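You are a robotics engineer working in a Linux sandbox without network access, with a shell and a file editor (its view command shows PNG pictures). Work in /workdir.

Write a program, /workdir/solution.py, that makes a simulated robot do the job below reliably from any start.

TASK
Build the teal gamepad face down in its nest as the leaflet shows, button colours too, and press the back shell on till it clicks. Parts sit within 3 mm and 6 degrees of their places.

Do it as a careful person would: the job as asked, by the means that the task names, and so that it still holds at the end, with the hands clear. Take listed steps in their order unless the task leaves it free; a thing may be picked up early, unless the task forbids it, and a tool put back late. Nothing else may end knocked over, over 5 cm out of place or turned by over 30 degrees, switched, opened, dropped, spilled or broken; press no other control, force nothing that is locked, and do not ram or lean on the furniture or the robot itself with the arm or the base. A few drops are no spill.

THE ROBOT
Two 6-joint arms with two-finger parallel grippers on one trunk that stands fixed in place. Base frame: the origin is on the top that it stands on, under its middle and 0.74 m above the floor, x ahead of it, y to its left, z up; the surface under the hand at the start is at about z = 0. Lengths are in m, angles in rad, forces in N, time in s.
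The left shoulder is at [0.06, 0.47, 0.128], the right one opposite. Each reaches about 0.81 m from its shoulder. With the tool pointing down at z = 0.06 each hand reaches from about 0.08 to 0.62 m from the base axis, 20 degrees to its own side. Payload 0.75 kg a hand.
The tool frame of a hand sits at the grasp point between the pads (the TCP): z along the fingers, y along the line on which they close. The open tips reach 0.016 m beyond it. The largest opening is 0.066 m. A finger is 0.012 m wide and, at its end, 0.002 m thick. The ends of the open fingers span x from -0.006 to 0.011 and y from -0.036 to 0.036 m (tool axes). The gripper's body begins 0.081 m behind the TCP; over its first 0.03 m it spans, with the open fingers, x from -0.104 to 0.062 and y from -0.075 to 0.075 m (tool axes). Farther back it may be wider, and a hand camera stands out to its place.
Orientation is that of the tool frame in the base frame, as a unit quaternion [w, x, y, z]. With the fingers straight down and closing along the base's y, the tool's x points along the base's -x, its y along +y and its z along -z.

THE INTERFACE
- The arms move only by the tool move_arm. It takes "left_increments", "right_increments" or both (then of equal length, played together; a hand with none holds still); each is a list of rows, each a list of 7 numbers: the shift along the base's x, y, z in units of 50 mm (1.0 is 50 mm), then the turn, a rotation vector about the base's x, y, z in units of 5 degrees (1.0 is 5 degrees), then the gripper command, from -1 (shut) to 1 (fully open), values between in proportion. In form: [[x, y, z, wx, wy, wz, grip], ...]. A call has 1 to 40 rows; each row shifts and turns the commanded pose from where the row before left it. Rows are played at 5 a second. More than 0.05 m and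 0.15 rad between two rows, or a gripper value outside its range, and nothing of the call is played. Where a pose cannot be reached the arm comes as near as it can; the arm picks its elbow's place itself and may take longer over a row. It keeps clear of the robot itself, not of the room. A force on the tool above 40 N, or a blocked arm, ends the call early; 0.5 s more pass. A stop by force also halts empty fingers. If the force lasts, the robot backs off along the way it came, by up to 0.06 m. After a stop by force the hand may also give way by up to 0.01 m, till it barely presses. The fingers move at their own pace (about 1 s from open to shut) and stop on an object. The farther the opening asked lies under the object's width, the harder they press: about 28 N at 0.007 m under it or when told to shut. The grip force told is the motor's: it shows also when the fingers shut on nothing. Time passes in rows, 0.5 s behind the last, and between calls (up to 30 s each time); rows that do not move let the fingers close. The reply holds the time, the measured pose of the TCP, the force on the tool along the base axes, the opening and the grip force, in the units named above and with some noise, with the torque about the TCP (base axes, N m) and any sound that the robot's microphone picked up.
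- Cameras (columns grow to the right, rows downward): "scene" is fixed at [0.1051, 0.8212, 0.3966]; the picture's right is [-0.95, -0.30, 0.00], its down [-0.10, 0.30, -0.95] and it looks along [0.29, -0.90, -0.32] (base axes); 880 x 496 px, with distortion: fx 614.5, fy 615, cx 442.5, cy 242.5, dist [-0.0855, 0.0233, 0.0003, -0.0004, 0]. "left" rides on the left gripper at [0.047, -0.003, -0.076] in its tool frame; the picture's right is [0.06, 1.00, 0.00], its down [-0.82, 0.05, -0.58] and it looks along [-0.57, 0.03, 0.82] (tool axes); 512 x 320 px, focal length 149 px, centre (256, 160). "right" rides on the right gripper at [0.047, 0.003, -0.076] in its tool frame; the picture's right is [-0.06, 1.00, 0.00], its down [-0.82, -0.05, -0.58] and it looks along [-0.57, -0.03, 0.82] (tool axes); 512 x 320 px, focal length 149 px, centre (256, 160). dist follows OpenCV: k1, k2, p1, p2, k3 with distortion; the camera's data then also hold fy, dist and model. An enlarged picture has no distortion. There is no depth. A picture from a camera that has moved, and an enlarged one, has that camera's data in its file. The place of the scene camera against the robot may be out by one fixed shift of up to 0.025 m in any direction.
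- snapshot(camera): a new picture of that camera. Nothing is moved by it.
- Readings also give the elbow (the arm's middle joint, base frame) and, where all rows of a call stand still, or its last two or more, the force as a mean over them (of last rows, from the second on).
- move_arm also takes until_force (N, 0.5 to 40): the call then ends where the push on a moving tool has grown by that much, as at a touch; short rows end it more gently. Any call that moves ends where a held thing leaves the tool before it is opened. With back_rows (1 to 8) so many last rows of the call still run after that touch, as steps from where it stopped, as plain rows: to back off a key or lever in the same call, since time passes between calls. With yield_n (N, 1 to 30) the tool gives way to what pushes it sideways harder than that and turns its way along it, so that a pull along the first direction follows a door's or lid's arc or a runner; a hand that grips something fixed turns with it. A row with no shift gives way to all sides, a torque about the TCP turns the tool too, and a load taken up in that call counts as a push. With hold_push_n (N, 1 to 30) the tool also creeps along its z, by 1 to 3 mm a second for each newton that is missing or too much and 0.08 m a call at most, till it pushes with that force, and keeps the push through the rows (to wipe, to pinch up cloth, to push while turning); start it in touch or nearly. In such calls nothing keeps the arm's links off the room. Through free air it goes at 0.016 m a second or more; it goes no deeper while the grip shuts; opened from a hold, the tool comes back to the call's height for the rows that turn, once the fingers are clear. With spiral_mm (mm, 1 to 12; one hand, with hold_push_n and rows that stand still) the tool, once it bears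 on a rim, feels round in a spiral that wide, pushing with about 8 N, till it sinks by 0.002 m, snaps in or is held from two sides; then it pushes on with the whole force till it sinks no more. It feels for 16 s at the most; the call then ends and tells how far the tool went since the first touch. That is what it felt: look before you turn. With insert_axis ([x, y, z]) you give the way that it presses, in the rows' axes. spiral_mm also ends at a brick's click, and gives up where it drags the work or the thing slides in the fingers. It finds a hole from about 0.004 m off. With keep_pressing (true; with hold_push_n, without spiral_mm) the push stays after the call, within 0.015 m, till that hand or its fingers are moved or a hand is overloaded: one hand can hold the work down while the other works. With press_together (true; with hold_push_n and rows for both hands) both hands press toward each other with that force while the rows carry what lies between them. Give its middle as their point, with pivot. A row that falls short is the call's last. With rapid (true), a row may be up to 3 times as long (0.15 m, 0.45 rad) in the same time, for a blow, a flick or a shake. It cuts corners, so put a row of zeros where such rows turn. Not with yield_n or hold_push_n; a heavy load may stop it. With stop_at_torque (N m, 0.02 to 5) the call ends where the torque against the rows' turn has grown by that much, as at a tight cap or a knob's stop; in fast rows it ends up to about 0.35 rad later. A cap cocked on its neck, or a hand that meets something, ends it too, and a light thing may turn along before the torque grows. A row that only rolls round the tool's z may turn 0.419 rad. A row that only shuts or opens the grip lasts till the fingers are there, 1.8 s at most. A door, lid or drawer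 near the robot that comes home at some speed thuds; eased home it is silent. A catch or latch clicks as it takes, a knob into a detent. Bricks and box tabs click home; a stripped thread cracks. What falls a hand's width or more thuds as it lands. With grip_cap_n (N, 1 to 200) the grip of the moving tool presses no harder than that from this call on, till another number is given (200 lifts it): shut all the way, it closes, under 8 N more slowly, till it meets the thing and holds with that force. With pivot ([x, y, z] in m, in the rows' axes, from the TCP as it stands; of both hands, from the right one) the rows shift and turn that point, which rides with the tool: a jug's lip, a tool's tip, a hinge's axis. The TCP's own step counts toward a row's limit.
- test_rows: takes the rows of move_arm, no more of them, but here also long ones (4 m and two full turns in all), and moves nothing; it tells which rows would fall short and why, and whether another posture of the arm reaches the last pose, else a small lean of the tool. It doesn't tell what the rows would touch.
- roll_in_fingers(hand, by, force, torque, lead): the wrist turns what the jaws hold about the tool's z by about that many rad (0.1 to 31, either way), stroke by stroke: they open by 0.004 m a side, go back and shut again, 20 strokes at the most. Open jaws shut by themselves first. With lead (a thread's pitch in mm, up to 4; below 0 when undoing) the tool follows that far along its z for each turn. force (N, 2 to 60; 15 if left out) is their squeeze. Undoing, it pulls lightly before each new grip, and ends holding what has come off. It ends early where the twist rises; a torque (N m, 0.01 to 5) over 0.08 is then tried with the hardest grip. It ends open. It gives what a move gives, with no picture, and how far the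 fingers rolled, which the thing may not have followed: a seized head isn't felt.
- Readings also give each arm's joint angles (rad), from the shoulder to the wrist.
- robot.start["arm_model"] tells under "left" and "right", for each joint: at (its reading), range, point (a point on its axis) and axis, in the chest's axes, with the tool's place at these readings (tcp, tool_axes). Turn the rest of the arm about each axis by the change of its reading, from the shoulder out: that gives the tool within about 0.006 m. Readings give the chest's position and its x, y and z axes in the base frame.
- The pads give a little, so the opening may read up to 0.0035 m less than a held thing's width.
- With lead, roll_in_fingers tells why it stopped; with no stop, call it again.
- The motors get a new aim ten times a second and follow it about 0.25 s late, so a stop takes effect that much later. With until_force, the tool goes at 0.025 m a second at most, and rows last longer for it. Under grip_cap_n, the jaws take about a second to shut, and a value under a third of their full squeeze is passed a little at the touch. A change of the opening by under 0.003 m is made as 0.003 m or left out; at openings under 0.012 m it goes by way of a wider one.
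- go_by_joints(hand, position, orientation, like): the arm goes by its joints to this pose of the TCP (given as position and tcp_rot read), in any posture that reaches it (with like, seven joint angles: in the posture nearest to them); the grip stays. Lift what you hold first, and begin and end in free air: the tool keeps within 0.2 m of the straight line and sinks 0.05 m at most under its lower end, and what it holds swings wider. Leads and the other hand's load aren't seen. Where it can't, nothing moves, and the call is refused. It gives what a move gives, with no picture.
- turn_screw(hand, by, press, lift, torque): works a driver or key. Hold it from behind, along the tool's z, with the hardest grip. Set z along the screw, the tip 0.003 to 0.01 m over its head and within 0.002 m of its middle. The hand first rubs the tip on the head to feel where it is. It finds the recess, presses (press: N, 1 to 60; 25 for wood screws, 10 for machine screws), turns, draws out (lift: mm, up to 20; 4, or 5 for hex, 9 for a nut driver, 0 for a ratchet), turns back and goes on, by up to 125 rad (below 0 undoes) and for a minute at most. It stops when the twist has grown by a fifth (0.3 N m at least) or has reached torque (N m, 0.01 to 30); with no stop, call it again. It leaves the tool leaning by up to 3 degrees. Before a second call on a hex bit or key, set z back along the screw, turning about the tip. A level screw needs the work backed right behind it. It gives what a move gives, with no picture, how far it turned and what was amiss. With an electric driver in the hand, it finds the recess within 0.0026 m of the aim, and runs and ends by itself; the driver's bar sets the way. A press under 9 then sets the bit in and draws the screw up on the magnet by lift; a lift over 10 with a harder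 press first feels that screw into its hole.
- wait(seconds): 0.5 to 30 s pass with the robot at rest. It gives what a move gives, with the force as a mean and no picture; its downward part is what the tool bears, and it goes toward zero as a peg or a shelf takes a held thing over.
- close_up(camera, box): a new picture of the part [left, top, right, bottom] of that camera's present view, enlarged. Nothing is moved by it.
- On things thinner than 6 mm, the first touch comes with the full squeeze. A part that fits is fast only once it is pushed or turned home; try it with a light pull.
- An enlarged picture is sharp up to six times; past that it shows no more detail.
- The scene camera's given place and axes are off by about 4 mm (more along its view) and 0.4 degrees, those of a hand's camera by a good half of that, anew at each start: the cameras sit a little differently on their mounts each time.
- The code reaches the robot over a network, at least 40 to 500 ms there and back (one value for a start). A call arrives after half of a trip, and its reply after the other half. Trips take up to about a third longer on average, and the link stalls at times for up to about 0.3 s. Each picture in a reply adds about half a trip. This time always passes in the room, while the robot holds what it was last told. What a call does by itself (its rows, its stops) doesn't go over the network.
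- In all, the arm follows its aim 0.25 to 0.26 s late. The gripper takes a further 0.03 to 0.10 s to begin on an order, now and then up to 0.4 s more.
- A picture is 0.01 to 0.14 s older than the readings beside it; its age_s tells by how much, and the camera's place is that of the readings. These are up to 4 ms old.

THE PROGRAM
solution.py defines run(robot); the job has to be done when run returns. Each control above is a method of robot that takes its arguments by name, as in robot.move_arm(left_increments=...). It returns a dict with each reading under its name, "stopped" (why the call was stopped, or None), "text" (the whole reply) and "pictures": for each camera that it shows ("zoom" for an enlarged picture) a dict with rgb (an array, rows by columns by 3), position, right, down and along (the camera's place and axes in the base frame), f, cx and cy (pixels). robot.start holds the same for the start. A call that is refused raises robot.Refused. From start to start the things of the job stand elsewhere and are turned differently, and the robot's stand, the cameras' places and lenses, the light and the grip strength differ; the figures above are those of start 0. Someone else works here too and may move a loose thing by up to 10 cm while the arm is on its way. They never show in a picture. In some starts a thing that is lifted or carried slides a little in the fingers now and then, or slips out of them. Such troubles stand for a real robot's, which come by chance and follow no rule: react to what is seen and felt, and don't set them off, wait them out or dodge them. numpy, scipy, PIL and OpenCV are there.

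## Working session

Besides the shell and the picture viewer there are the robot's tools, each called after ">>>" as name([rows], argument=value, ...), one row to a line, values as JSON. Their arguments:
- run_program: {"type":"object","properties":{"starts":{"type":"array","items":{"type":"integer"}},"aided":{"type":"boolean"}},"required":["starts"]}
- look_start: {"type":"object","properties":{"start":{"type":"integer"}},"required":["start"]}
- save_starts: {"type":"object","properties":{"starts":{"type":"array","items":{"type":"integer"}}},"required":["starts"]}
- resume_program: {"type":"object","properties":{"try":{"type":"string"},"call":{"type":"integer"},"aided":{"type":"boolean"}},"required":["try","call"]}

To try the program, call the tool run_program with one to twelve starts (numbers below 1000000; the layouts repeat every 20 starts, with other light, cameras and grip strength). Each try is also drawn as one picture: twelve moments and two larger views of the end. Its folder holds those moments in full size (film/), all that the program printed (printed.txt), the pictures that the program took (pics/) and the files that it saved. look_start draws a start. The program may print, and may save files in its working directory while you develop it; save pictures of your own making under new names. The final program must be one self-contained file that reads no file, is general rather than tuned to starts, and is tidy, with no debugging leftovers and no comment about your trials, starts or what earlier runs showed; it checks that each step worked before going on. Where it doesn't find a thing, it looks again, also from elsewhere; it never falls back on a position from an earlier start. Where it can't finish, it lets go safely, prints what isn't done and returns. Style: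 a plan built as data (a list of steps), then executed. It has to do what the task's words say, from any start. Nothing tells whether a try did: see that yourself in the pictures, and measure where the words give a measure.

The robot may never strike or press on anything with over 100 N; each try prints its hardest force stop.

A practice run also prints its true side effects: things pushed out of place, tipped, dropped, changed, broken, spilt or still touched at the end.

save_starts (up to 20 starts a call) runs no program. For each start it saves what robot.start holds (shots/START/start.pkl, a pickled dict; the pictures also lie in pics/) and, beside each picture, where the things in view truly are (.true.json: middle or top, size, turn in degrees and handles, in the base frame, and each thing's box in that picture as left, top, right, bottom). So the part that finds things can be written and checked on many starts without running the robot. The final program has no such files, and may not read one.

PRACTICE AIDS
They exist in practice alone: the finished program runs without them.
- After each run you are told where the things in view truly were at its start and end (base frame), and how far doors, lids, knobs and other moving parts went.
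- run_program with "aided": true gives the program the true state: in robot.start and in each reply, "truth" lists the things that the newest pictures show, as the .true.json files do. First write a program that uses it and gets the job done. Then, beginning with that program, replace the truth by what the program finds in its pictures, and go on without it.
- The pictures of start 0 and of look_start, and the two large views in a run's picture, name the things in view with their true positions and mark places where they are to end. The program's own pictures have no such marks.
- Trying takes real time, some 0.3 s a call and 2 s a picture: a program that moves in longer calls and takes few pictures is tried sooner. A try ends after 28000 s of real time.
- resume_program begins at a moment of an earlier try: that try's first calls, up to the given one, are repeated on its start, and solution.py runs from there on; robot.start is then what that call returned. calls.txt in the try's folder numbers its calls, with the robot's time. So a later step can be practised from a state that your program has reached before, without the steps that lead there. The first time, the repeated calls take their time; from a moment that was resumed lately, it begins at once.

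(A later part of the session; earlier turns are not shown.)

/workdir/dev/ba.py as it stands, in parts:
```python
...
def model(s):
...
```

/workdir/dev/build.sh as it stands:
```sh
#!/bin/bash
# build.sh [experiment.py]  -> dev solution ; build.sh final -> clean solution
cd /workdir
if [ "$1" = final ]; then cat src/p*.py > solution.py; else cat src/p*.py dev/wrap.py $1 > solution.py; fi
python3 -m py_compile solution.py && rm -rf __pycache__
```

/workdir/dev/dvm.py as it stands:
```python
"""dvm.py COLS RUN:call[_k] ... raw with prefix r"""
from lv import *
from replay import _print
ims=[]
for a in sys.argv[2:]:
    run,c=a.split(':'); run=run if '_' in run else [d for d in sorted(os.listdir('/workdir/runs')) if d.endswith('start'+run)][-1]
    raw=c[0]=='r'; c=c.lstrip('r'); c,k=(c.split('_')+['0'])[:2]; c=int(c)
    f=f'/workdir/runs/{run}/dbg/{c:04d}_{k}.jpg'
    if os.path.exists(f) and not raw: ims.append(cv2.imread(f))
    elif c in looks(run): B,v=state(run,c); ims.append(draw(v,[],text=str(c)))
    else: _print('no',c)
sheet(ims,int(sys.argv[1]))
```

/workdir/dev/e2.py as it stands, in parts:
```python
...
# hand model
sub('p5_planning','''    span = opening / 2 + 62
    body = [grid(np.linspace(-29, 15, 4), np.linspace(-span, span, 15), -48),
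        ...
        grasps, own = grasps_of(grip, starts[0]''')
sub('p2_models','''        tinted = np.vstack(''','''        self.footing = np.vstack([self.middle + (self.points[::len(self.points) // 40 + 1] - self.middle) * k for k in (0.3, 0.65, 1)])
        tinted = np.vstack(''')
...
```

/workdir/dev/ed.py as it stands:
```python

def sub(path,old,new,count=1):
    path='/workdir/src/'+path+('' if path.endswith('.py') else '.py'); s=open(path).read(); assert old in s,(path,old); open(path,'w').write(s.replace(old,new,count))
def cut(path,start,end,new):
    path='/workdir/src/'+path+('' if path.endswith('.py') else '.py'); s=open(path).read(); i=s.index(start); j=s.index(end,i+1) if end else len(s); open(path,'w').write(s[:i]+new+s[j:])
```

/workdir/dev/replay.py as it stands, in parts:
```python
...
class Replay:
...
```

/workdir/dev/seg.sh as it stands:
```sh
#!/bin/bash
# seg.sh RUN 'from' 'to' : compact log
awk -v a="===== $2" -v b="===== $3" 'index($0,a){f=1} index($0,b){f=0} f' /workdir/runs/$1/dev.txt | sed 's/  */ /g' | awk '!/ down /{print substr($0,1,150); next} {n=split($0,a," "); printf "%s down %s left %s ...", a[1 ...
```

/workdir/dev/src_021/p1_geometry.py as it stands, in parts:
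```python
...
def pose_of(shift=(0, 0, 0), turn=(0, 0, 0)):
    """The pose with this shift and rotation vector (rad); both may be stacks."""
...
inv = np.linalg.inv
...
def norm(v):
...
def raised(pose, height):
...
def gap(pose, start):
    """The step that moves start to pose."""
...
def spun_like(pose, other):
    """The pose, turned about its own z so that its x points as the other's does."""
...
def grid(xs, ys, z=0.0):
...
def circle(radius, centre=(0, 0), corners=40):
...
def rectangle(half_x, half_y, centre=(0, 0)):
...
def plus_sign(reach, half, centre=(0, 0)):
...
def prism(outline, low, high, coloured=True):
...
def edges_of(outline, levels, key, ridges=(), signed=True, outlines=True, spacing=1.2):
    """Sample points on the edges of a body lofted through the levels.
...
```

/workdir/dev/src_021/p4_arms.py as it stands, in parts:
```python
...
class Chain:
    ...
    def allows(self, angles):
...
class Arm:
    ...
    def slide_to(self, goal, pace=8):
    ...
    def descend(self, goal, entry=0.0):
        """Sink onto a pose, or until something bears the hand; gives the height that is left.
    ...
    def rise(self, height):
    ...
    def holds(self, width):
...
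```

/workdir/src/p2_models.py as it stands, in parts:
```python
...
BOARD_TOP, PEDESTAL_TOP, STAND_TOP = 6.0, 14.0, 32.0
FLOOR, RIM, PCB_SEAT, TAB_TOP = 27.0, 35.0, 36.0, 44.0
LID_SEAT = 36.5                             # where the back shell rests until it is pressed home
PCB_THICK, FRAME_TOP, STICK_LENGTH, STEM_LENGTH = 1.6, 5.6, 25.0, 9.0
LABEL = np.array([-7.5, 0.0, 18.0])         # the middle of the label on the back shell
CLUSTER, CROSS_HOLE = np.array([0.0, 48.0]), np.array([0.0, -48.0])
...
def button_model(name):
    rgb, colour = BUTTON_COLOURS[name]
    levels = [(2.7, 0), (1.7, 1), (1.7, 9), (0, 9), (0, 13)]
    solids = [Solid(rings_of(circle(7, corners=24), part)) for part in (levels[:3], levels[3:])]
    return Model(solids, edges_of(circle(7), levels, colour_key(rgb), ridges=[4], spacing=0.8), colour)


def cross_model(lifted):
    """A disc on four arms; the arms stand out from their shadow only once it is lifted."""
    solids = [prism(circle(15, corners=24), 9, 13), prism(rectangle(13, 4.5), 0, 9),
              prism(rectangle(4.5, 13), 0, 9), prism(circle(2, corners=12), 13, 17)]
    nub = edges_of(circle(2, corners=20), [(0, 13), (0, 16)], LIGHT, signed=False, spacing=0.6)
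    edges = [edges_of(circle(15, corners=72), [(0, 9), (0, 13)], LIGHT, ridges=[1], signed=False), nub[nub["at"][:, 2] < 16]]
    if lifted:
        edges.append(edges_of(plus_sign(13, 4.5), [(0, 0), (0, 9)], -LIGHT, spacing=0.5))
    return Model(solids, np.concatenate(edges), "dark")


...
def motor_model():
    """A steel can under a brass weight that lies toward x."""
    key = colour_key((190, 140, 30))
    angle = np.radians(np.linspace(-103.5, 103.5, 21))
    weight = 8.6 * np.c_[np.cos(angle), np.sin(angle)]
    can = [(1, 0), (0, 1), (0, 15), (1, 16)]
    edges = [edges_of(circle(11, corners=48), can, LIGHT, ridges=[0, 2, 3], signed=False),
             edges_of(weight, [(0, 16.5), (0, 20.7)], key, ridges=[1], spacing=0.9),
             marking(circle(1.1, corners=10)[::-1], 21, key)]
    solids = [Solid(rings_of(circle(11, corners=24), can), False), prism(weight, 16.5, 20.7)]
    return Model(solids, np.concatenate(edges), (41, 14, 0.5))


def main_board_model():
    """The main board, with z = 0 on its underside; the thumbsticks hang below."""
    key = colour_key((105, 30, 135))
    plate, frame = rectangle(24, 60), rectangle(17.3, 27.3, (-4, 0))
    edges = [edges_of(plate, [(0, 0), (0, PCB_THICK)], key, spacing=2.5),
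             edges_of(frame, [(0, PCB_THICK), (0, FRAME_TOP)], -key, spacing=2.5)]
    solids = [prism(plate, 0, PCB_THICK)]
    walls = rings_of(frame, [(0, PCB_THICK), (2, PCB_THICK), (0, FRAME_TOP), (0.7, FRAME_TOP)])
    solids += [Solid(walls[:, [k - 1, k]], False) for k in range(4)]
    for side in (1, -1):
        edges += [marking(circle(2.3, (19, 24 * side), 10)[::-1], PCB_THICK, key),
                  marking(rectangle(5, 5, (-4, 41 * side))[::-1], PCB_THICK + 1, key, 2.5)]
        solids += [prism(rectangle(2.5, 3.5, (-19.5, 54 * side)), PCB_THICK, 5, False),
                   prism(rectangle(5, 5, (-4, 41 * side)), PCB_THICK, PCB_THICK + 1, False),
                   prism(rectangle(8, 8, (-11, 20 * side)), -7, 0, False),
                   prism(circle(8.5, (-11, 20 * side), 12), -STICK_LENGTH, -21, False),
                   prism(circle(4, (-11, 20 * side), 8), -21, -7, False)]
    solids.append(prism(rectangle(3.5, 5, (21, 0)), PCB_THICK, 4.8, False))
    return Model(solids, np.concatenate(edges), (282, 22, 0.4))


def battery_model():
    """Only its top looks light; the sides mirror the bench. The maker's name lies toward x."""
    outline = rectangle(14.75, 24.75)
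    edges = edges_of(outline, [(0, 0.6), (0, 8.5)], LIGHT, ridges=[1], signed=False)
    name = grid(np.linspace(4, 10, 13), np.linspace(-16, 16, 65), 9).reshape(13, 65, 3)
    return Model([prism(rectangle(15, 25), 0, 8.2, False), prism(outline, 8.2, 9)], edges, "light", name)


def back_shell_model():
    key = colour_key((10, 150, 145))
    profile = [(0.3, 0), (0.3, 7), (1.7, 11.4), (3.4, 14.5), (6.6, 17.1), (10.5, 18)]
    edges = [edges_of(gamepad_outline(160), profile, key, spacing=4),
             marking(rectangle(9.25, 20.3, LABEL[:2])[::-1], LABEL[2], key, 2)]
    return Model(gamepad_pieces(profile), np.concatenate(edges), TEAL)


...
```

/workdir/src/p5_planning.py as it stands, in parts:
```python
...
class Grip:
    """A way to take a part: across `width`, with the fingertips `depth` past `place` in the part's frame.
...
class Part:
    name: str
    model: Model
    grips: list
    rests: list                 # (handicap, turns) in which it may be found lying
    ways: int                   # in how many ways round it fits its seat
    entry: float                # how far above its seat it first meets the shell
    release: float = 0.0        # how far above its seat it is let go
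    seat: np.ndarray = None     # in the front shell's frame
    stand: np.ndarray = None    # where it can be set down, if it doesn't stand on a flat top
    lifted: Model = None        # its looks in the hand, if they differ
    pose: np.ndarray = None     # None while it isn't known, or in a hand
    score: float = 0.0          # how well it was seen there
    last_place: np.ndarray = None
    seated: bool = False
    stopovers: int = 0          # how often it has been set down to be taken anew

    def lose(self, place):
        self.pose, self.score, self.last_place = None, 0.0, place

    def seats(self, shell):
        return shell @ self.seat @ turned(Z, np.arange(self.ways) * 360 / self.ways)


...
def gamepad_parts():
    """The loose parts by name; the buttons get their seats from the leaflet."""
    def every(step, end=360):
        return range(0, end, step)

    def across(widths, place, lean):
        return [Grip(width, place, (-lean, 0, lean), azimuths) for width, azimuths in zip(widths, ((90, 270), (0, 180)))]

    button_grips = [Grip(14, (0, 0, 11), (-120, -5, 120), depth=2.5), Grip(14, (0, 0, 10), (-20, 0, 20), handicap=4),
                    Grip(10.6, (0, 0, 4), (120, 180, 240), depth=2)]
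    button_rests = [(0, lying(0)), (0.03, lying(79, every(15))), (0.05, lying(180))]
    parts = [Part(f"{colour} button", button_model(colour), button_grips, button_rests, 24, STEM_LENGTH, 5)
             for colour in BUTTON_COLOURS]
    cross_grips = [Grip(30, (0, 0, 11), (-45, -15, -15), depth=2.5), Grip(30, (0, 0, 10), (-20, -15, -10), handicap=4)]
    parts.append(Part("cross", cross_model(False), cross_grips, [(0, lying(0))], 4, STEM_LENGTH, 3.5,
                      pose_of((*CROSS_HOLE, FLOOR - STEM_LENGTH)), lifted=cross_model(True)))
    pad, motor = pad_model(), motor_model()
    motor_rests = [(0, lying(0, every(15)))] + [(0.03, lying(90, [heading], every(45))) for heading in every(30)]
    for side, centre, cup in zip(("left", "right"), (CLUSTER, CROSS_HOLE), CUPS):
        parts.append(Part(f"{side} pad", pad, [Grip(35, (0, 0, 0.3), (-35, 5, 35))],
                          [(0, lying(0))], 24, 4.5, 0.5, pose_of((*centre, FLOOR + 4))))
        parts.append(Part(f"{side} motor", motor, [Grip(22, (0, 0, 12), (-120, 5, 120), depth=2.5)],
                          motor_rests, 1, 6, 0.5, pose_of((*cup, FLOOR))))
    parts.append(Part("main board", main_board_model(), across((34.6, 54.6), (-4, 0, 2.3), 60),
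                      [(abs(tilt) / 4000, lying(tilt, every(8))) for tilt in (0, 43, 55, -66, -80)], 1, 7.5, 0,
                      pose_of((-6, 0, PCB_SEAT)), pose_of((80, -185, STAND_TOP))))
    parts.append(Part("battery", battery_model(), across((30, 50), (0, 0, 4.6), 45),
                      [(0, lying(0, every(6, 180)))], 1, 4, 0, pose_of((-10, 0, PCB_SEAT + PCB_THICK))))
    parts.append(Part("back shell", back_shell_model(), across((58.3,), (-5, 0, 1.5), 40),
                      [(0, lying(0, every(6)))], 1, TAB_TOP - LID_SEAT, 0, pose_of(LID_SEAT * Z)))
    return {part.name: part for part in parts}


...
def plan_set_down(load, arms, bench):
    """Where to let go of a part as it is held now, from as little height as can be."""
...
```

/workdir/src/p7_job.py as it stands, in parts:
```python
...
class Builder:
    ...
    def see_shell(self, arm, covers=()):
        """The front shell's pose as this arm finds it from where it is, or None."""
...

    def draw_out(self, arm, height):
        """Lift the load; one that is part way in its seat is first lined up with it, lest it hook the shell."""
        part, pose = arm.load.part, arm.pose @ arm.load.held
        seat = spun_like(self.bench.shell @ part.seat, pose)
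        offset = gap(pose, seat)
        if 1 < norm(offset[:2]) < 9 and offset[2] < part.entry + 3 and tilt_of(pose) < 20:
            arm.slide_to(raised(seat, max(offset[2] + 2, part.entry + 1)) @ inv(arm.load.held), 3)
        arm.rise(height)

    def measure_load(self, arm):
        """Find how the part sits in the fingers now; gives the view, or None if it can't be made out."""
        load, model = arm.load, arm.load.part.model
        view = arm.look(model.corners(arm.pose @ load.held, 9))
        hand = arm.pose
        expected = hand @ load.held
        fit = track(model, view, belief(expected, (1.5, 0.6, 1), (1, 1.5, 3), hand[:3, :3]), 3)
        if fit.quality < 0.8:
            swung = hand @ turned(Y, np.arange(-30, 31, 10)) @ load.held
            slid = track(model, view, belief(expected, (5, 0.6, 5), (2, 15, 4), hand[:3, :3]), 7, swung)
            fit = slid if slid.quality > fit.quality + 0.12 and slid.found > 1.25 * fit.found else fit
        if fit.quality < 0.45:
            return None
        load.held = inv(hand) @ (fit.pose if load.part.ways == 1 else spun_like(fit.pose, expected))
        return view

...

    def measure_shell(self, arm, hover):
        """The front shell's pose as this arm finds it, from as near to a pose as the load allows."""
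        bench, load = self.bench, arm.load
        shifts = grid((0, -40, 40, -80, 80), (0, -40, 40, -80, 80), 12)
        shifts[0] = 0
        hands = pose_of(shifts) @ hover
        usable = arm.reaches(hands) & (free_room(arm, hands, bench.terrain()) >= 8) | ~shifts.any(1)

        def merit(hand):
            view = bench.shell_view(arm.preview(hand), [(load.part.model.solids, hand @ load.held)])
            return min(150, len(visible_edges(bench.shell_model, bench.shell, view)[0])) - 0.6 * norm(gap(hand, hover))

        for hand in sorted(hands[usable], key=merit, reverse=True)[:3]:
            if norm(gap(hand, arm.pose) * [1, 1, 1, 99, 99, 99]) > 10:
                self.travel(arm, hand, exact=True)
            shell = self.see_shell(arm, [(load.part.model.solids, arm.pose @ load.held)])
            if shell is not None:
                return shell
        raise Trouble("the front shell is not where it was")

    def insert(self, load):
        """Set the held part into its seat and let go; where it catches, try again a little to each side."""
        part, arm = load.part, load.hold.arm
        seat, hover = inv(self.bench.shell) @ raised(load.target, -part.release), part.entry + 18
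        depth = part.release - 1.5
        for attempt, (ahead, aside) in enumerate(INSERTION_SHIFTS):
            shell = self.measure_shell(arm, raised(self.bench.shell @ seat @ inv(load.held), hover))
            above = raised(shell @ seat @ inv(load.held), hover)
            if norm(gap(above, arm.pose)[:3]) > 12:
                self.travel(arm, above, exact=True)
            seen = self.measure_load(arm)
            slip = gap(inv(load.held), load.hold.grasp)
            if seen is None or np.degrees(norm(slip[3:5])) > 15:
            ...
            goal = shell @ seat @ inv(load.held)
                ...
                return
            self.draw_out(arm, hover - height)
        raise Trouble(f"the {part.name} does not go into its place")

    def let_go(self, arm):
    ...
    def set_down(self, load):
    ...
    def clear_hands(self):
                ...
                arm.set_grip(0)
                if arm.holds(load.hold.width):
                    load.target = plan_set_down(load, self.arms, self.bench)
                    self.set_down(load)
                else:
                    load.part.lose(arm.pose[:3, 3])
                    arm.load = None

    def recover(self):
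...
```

View /workdir/v/a.png

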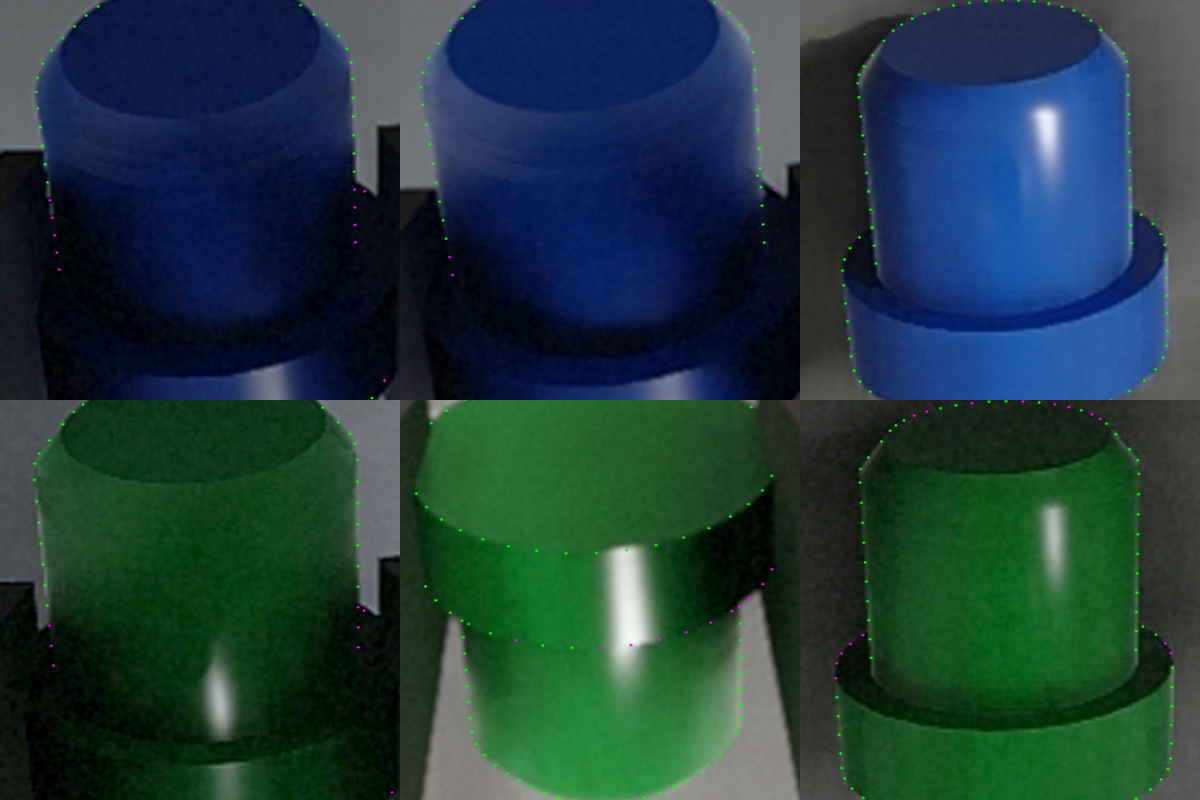

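```bash
cd /workdir/dev; python3 - <<'E'
from ed import *
m='p2_models'
sub(m,'LABEL = np.array([-7.5, 0.0, 18.0])         #','LABEL = np.array([-7.0, 0.0, 17.55])        #')
sub(m,'PCB_THICK, FRAME_TOP, STICK_LENGTH, STEM_LENGTH = 1.6, 5.6, 25.0, 9.0','PCB_THICK, FRAME_TOP, STICK_LENGTH, STEM_LENGTH = 1.6, 5.55, 25.0, 9.0')
sub(m,'''    levels = [(2.7, 0), (1.7, 1), (1.7, 9), (0, 9), (0, 13)]''','''    levels = [(2.6, 0), (1.52, 1.2), (1.52, 9), (0.06, 9), (0.06, 13)]''')
sub(m,'''prism(rectangle(13, 4.5), 0, 9),
              prism(rectangle(4.5, 13), 0, 9),''','''prism(rectangle(12.75, 4.25), 0, 9),
              prism(rectangle(4.25, 12.75), 0, 9),''')
sub(m,'edges_of(plus_sign(13, 4.5), [(0, 0), (0, 9)]','edges_of(plus_sign(12.73, 4.23), [(0, 0.3), (0, 9)]')
sub(m,'weight = 8.6 *','weight = 8.8 *')
sub(m,'[(0, 16.5), (0, 20.7)]','[(0, 16.6), (0, 20.8)]')
sub(m,'[::-1], 21, key)','[::-1], 21.1, key)')
sub(m,'prism(weight, 16.5, 20.7)','prism(weight, 16.6, 20.8)')
sub(m,'rectangle(17.3, 27.3, (-4, 0))','rectangle(17.4, 27.4, (-4.5, 0))')
sub(m,'circle(2.3, (19, 24 * side), 10)','circle(2.2, (19, 24 * side), 10)')
sub(m,'[::-1], PCB_THICK + 1, key, 2.5)','[::-1], PCB_THICK + 0.5, key, 2.5)')
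sub(m,'PCB_THICK, PCB_THICK + 1, False)','PCB_THICK, PCB_THICK + 0.5, False)')
sub(m,'outline = rectangle(14.75, 24.75)','outline = rectangle(14.8, 24.75)')
sub(m,'[(0, 0.6), (0, 8.5)]','[(0, 0.8), (0, 8.5)]')
sub(m,'[(0.3, 0), (0.3, 7), (1.7, 11.4),','[(0.4, 0), (0.4, 7), (1.5, 11.4),')
sub(m,'rectangle(9.25, 20.3, LABEL[:2])','rectangle(9.47, 20.57, LABEL[:2])')
p='p5_planning'
sub(p,'Grip(10.6, (0, 0, 4)','Grip(11, (0, 0, 4)')
sub(p,'across((34.6, 54.6), (-4, 0, 2.3), 60)','across((34.8, 54.8), (-4.5, 0, 2.3), 60)')
sub(p,'pose_of((80, -185, STAND_TOP))))','pose_of((80, -185, STAND_TOP)), captive=True))')
sub(p,'pose_of((-10, 0, PCB_SEAT + PCB_THICK))','pose_of((-10.5, 0, PCB_SEAT + PCB_THICK))')
sub(p,'''    pose: np.ndarray = None     # None while''','''    captive: bool = False       # drawn out of its seat again, it would take the shell along
    pose: np.ndarray = None     # None while''')
j='p7_job'
cut(j,'    def draw_out(','    def measure_load(','''    def nearby_seat(self, arm):
        """The load's seat, if the load is part way in it."""
        part, pose = arm.load.part, arm.pose @ arm.load.held
        seat = self.bench.shell @ part.seat
        seat = seat if part.captive else spun_like(seat, pose)
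        offset = gap(pose, seat)
        inside = norm(offset[:2]) < 9 and offset[2] < part.entry + 3 + 7 * part.captive and norm(offset[3:]) < 0.45
        return seat if inside else None

    def captured(self, arm):
        return arm.load.part.captive and self.nearby_seat(arm) is not None

    def draw_out(self, arm, height):
        """Lift the load. Part way in its seat it is first lined up, lest it hook the shell; a captive one stays in."""
        part, seat = arm.load.part, self.nearby_seat(arm)
        if seat is not None:
            lined_up = raised(seat, part.entry + 1) @ inv(arm.load.held)
            if part.captive or norm(gap(lined_up, arm.pose)[:2]) > 1:
                arm.slide_to(lined_up, 3)
            if part.captive:
                return arm.slide_to(raised(lined_up, 4), 3)
        arm.rise(height)

''')
cut(j,'    def measure_shell(','        shifts = grid((0, -40','''    def measure_shell(self, arm, hover):
        """The front shell's pose as this arm finds it, from as near to a pose as the load allows."""
        bench, load = self.bench, arm.load
        if self.captured(arm):
            shell = self.see_shell(arm, [(load.part.model.solids, arm.pose @ load.held)])
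            return bench.shell if shell is None else shell
''')
sub(j,'''            if norm(gap(above, arm.pose)[:3]) > 12:
''','''            if norm(gap(above, arm.pose)[:3]) > 12 and not self.captured(arm):
''')
sub(j,'''                return
            self.draw_out(arm, hover - height)
''','''                return
            if part.captive:
                self.measure_load(arm)
            self.draw_out(arm, hover - height)
''')
sub(j,'''                if arm.holds(load.hold.width):
                    load.target = plan_set_down(load, self.arms, self.bench)
                    self.set_down(load)
                else:
                    load.part.lose(arm.pose[:3, 3])
                    arm.load = None
''','''                if not arm.holds(load.hold.width):
                    load.part.lose(arm.pose[:3, 3])
                    arm.load = None
                elif self.captured(arm):
                    arm.descend(self.nearby_seat(arm) @ inv(load.held), load.part.entry)
                    self.let_go(arm)
                else:
                    load.target = plan_set_down(load, self.arms, self.bench)
                    self.set_down(load)
''')
E
./build.sh; python3 dvm.py 3 022_start11:7 022_start11:9 022_start11:23 022_start11:r23 022_start11:r34 022_start11:r37
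```

```text
(no output)
```

View /workdir/v/a.png

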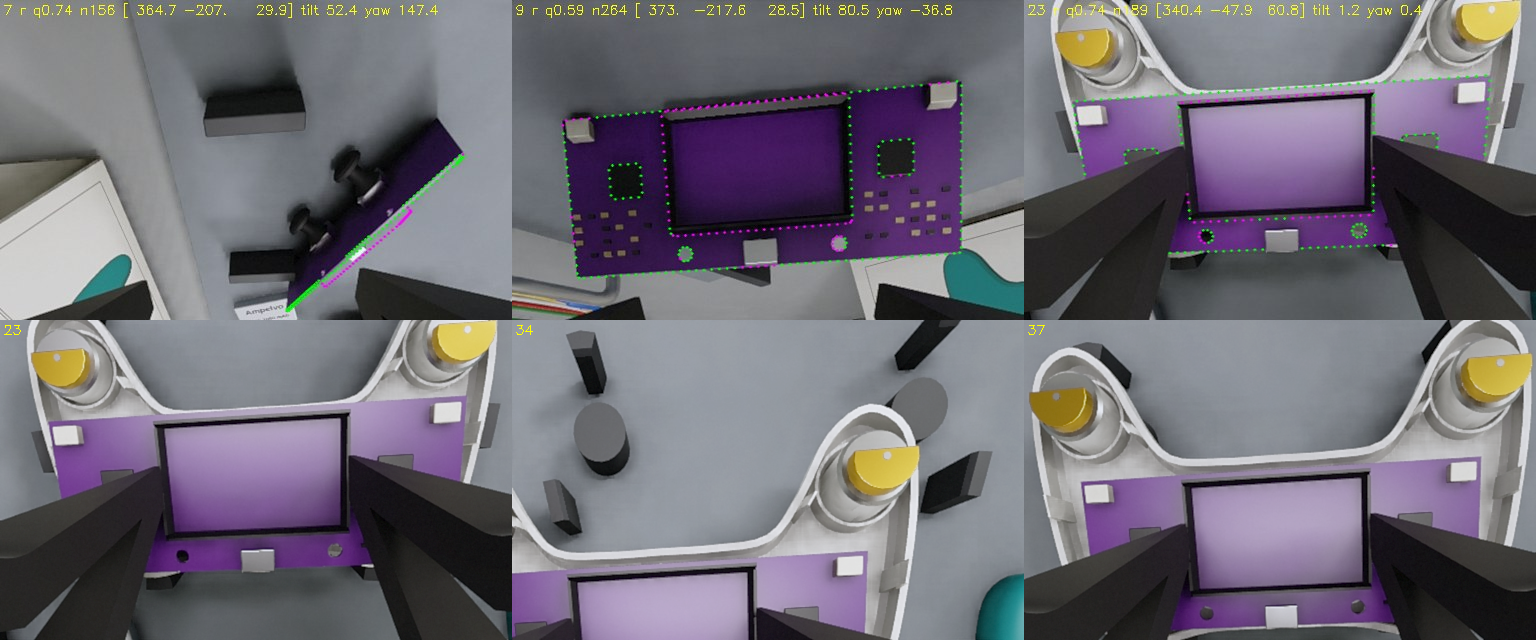

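```bash
cd /workdir/dev; ./res.sh 021_start11 403 'main board'
```

```text
(no output)
```

>>> resume_program(try="021_start11", call=403)

```text
start 11: the program ran to its end; ended at 1050 s after 175 calls; force stops 0; side effects: none; picture: runs/023_start11/film.png
truly, at the start (base frame, m): red pad button middle [0.495, -0.146, 0.007], turned 149.0 degrees; yellow pad button middle [0.339, -0.215, 0.013], turned 143.0 degrees; blue pad button middle [0.396, -0.061, 0.013], turned -23.0 degrees; green pad button middle [0.375, -0.178, 0.013], turned 26.0 degrees; direction cross middle [0.374, 0.319, 0.008], turned 79.0 degrees; contact pad middle [0.305, 0.14, 0.016], turned -90.0 degrees; contact pad middle [0.305, 0.2, 0.016], turned -90.0 degrees; main board middle [0.43, -0.235, 0.022], turned -90.0 degrees; flat battery middle [0.428, -0.129, 0.011], turned -167.0 degrees; upright rumble motor middle [0.489, -0.082, 0.014], turned 111.0 degrees; upright rumble motor middle [0.237, -0.194, 0.017], turned -76.0 degrees; teal back shell middle [0.416, 0.145, 0.015], turned -90.0 degrees; front shell middle [0.328, -0.05, 0.032], turned -90.0 degrees; grey work board middle [0.35, -0.05, 0.022], turned -90.0 degrees; teal gamepad leaflet middle [0.615, -0.05, 0.133], turned -90.0 degrees; blue jack plug middle [0.438, -0.476, 0.006], turned -90.0 degrees
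truly, at the end (base frame, m): main board middle [0.348, -0.047, 0.026], turned -90.0 degrees; flat battery middle [0.344, -0.048, 0.042], turned -90.0 degrees; teal back shell middle [0.332, -0.046, 0.044], turned -90.0 degrees; yellow cloth middle [0.299, 0.502, 0.023], its own corners [[0.297, 0.508, 0.001], [0.269, 0.407, 0.001], [0.282, 0.477, 0.06], [0.32, 0.62, 0.001]], 22% lying open; blue jack plug middle [0.438, -0.476, 0.006], turned -90.0 degrees; blue patch lead middle [0.304, -0.578, 0.002]; yellow patch lead middle [0.329, -0.578, 0.002]; white patch lead middle [0.354, -0.578, 0.002]; yellow jack plug middle [0.466, -0.494, 0.006], turned -90.0 degrees; red patch lead middle [0.381, -0.578, 0.002]; green patch lead middle [0.408, -0.578, 0.002]; front shell middle [0.332, -0.046, 0.032], turned -90.0 degrees; grey work board middle [0.354, -0.047, 0.022], turned -90.0 degrees; blue jack plug middle [0.438, -0.68, 0.006], turned -90.0 degrees; yellow jack plug middle [0.466, -0.662, 0.006], turned -90.0 degrees; white jack plug middle [0.495, -0.644, 0.006], turned -90.0 degrees
[174] The back shell has clicked home.
[175] sim 1050 real 591 cpu 55
```

```bash
cd /workdir; dev/seg.sh 023_start11 'main board' zzz
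```

```text
[0 0s] ===== main board
[7 745s] not confirmed [ 427. -229. 22.]
[41 837s] located [ 373.4 -218.6 29.6] tilt 80.9 yaw -36.8 s0.73
[41 837s] plan right final c8.2 w54.8 o66.0 pick az -36 lean -51 put az 0 lean 30 q3 0.75
[43 841s] approach q0.78 n242 [ 0.1 1. -0.5 0.1 0.1 -0.1] 
[48 down pick left -0.3 ... 9.6/0.8/3 4.0/0.6/2 1.9/0.4/3 -0.3/0.6/3
[50 851s] grip 53.5
[54 860s] see_shell q0.99 n161 [ 0.5 -0.3 -0.8 -0.1 0. 0.3] 
[57 865s] measure_load q0.96 n185 [-0.2 -0. 0.6 -0.8 1.5 -0.3] 
[69 down insert left 1.2 ... 7.2/0.5/3 4.7/0.9/3 1.6/0.7/6 1.2/0.7/12
[73 887s] see_shell q0.95 n191 [-1.5 -0.1 -0.1 -0.2 -0.1 -0.2] 
[74 887s] check q0.98 n245 [ 0.3 0.2 -1.2 -0.1 0.5 -1.2] across 0.7 along 1.0
[74 887s] ===== battery
[76 891s] located [ 423.7 -122.6 5.4] tilt 0.1 yaw -76.3 s0.90
[76 891s] plan right final c0.6 w30 o42.0 pick az 14 lean 0 put az 90 lean -0 q3 1.24
[79 899s] approach q0.90 n169 [-0.4 -0.3 0.5 -0. 0. -0.1] 
[84 down pick left -1.3 ... 4.8/0.8/3 1.0/1.7/2 1.4/2.5/1 -1.3/0.4/-2
[86 908s] grip 28.8
[90 920s] see_shell q1.00 n104 [ 0.9 0.9 0.2 0.3 -0. -0.1] 
[93 924s] measure_load q0.81 n159 [ 0.6 -0.1 -0.2 0.1 -0.6 0.2] 
[101 down insert left 3.9 ... 8.3/0.2/3 6.2/0.3/2 4.4/0.9/7 3.9/1.4/11
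[106 940s] see_shell q1.00 n117 [ 0.4 0.3 0.4 0.3 -0.1 0. ] 
[109 944s] measure_load q0.80 n159 [ 0.1 -0.1 -0.3 0.4 -0.1 0.1] 
[117 down insert left -0.3 ... 4.6/1.2/-1 2.1/0.4/3 1.0/0.5/3 -0.3/0.8/10
[121 961s] see_shell q0.97 n204 [-0.7 -0.3 0.2 0.1 0.3 0.1] 
[122 961s] check q0.93 n167 [ 0.9 -0. 0.5 -0.4 0.4 0.2] across 0.7 along -0.8
[122 961s] ===== back shell
[125 970s] located [431.8 149.7 5.1] tilt 0.1 yaw 0.2 s0.93
[125 970s] plan left final c1.6 w58.3 o66.0 pick az -90 lean -10 put az -90 lean -10 q3 0.88
[128 976s] approach q0.99 n158 [-0. -0. -0.2 -0.1 0.3 -0.1] 
[132 down pick left -0.3 ... 16.4/0.8/3 7.6/1.1/3 3.1/0.8/4 -0.3/0.9/4
[134 984s] grip 57.0
[138 992s] see_shell q0.98 n63 [-0.4 -0.1 -0.7 -0.3 0.1 -0.2] 
[141 996s] measure_load q0.93 n150 [-0. -0. 0.6 0.3 -0.4 -0.1] 
[151 down insert left 0.7 ... 5.6/1.5/2 3.3/1.0/3 1.9/1.1/9 0.7/1.7/12
[155 1015s] check q0.92 n219 [ 1.3 -1.1 0.1 -0.2 0.7 -0.3] across 1.7 along -0.3
[155 1015s] ===== press
[158 1025s] grip 0.0
[165 down press_home left 2.5 ... 5.6/1.0/2 4.5/0.7/3 3.2/0.9/8 2.5/1.2/10
[171 1040s] HEARD snap
[173 1044s] press True 51.6/12 51.2/14 51.1/16 50.6/19 50.5/22 49.4/25 49.0/27
[174 1046s] >>> The back shell has clicked home.
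[175 1050s] >>> sim 1050 real 591 cpu 55
```

```bash
cd /workdir; dev/build.sh; wc -l solution.py src/*; ls runs | tail -5; cat dev/build.sh
```

```text
  2197 solution.py
   190 src/p1_geometry.py
   216 src/p2_models.py
   344 src/p3_vision.py
   260 src/p4_arms.py
   396 src/p5_planning.py
   182 src/p6_bench.py
   486 src/p7_job.py
  4271 total
021_start5
021_start50
021_start55
022_start11
023_start11
#!/bin/bash
# build.sh [experiment.py]  -> dev solution ; build.sh final -> clean solution
cd /workdir
if [ "$1" = final ]; then cat src/p*.py > solution.py; else cat src/p*.py dev/wrap.py $1 > solution.py; fi
python3 -m py_compile solution.py && rm -rf __pycache__
```

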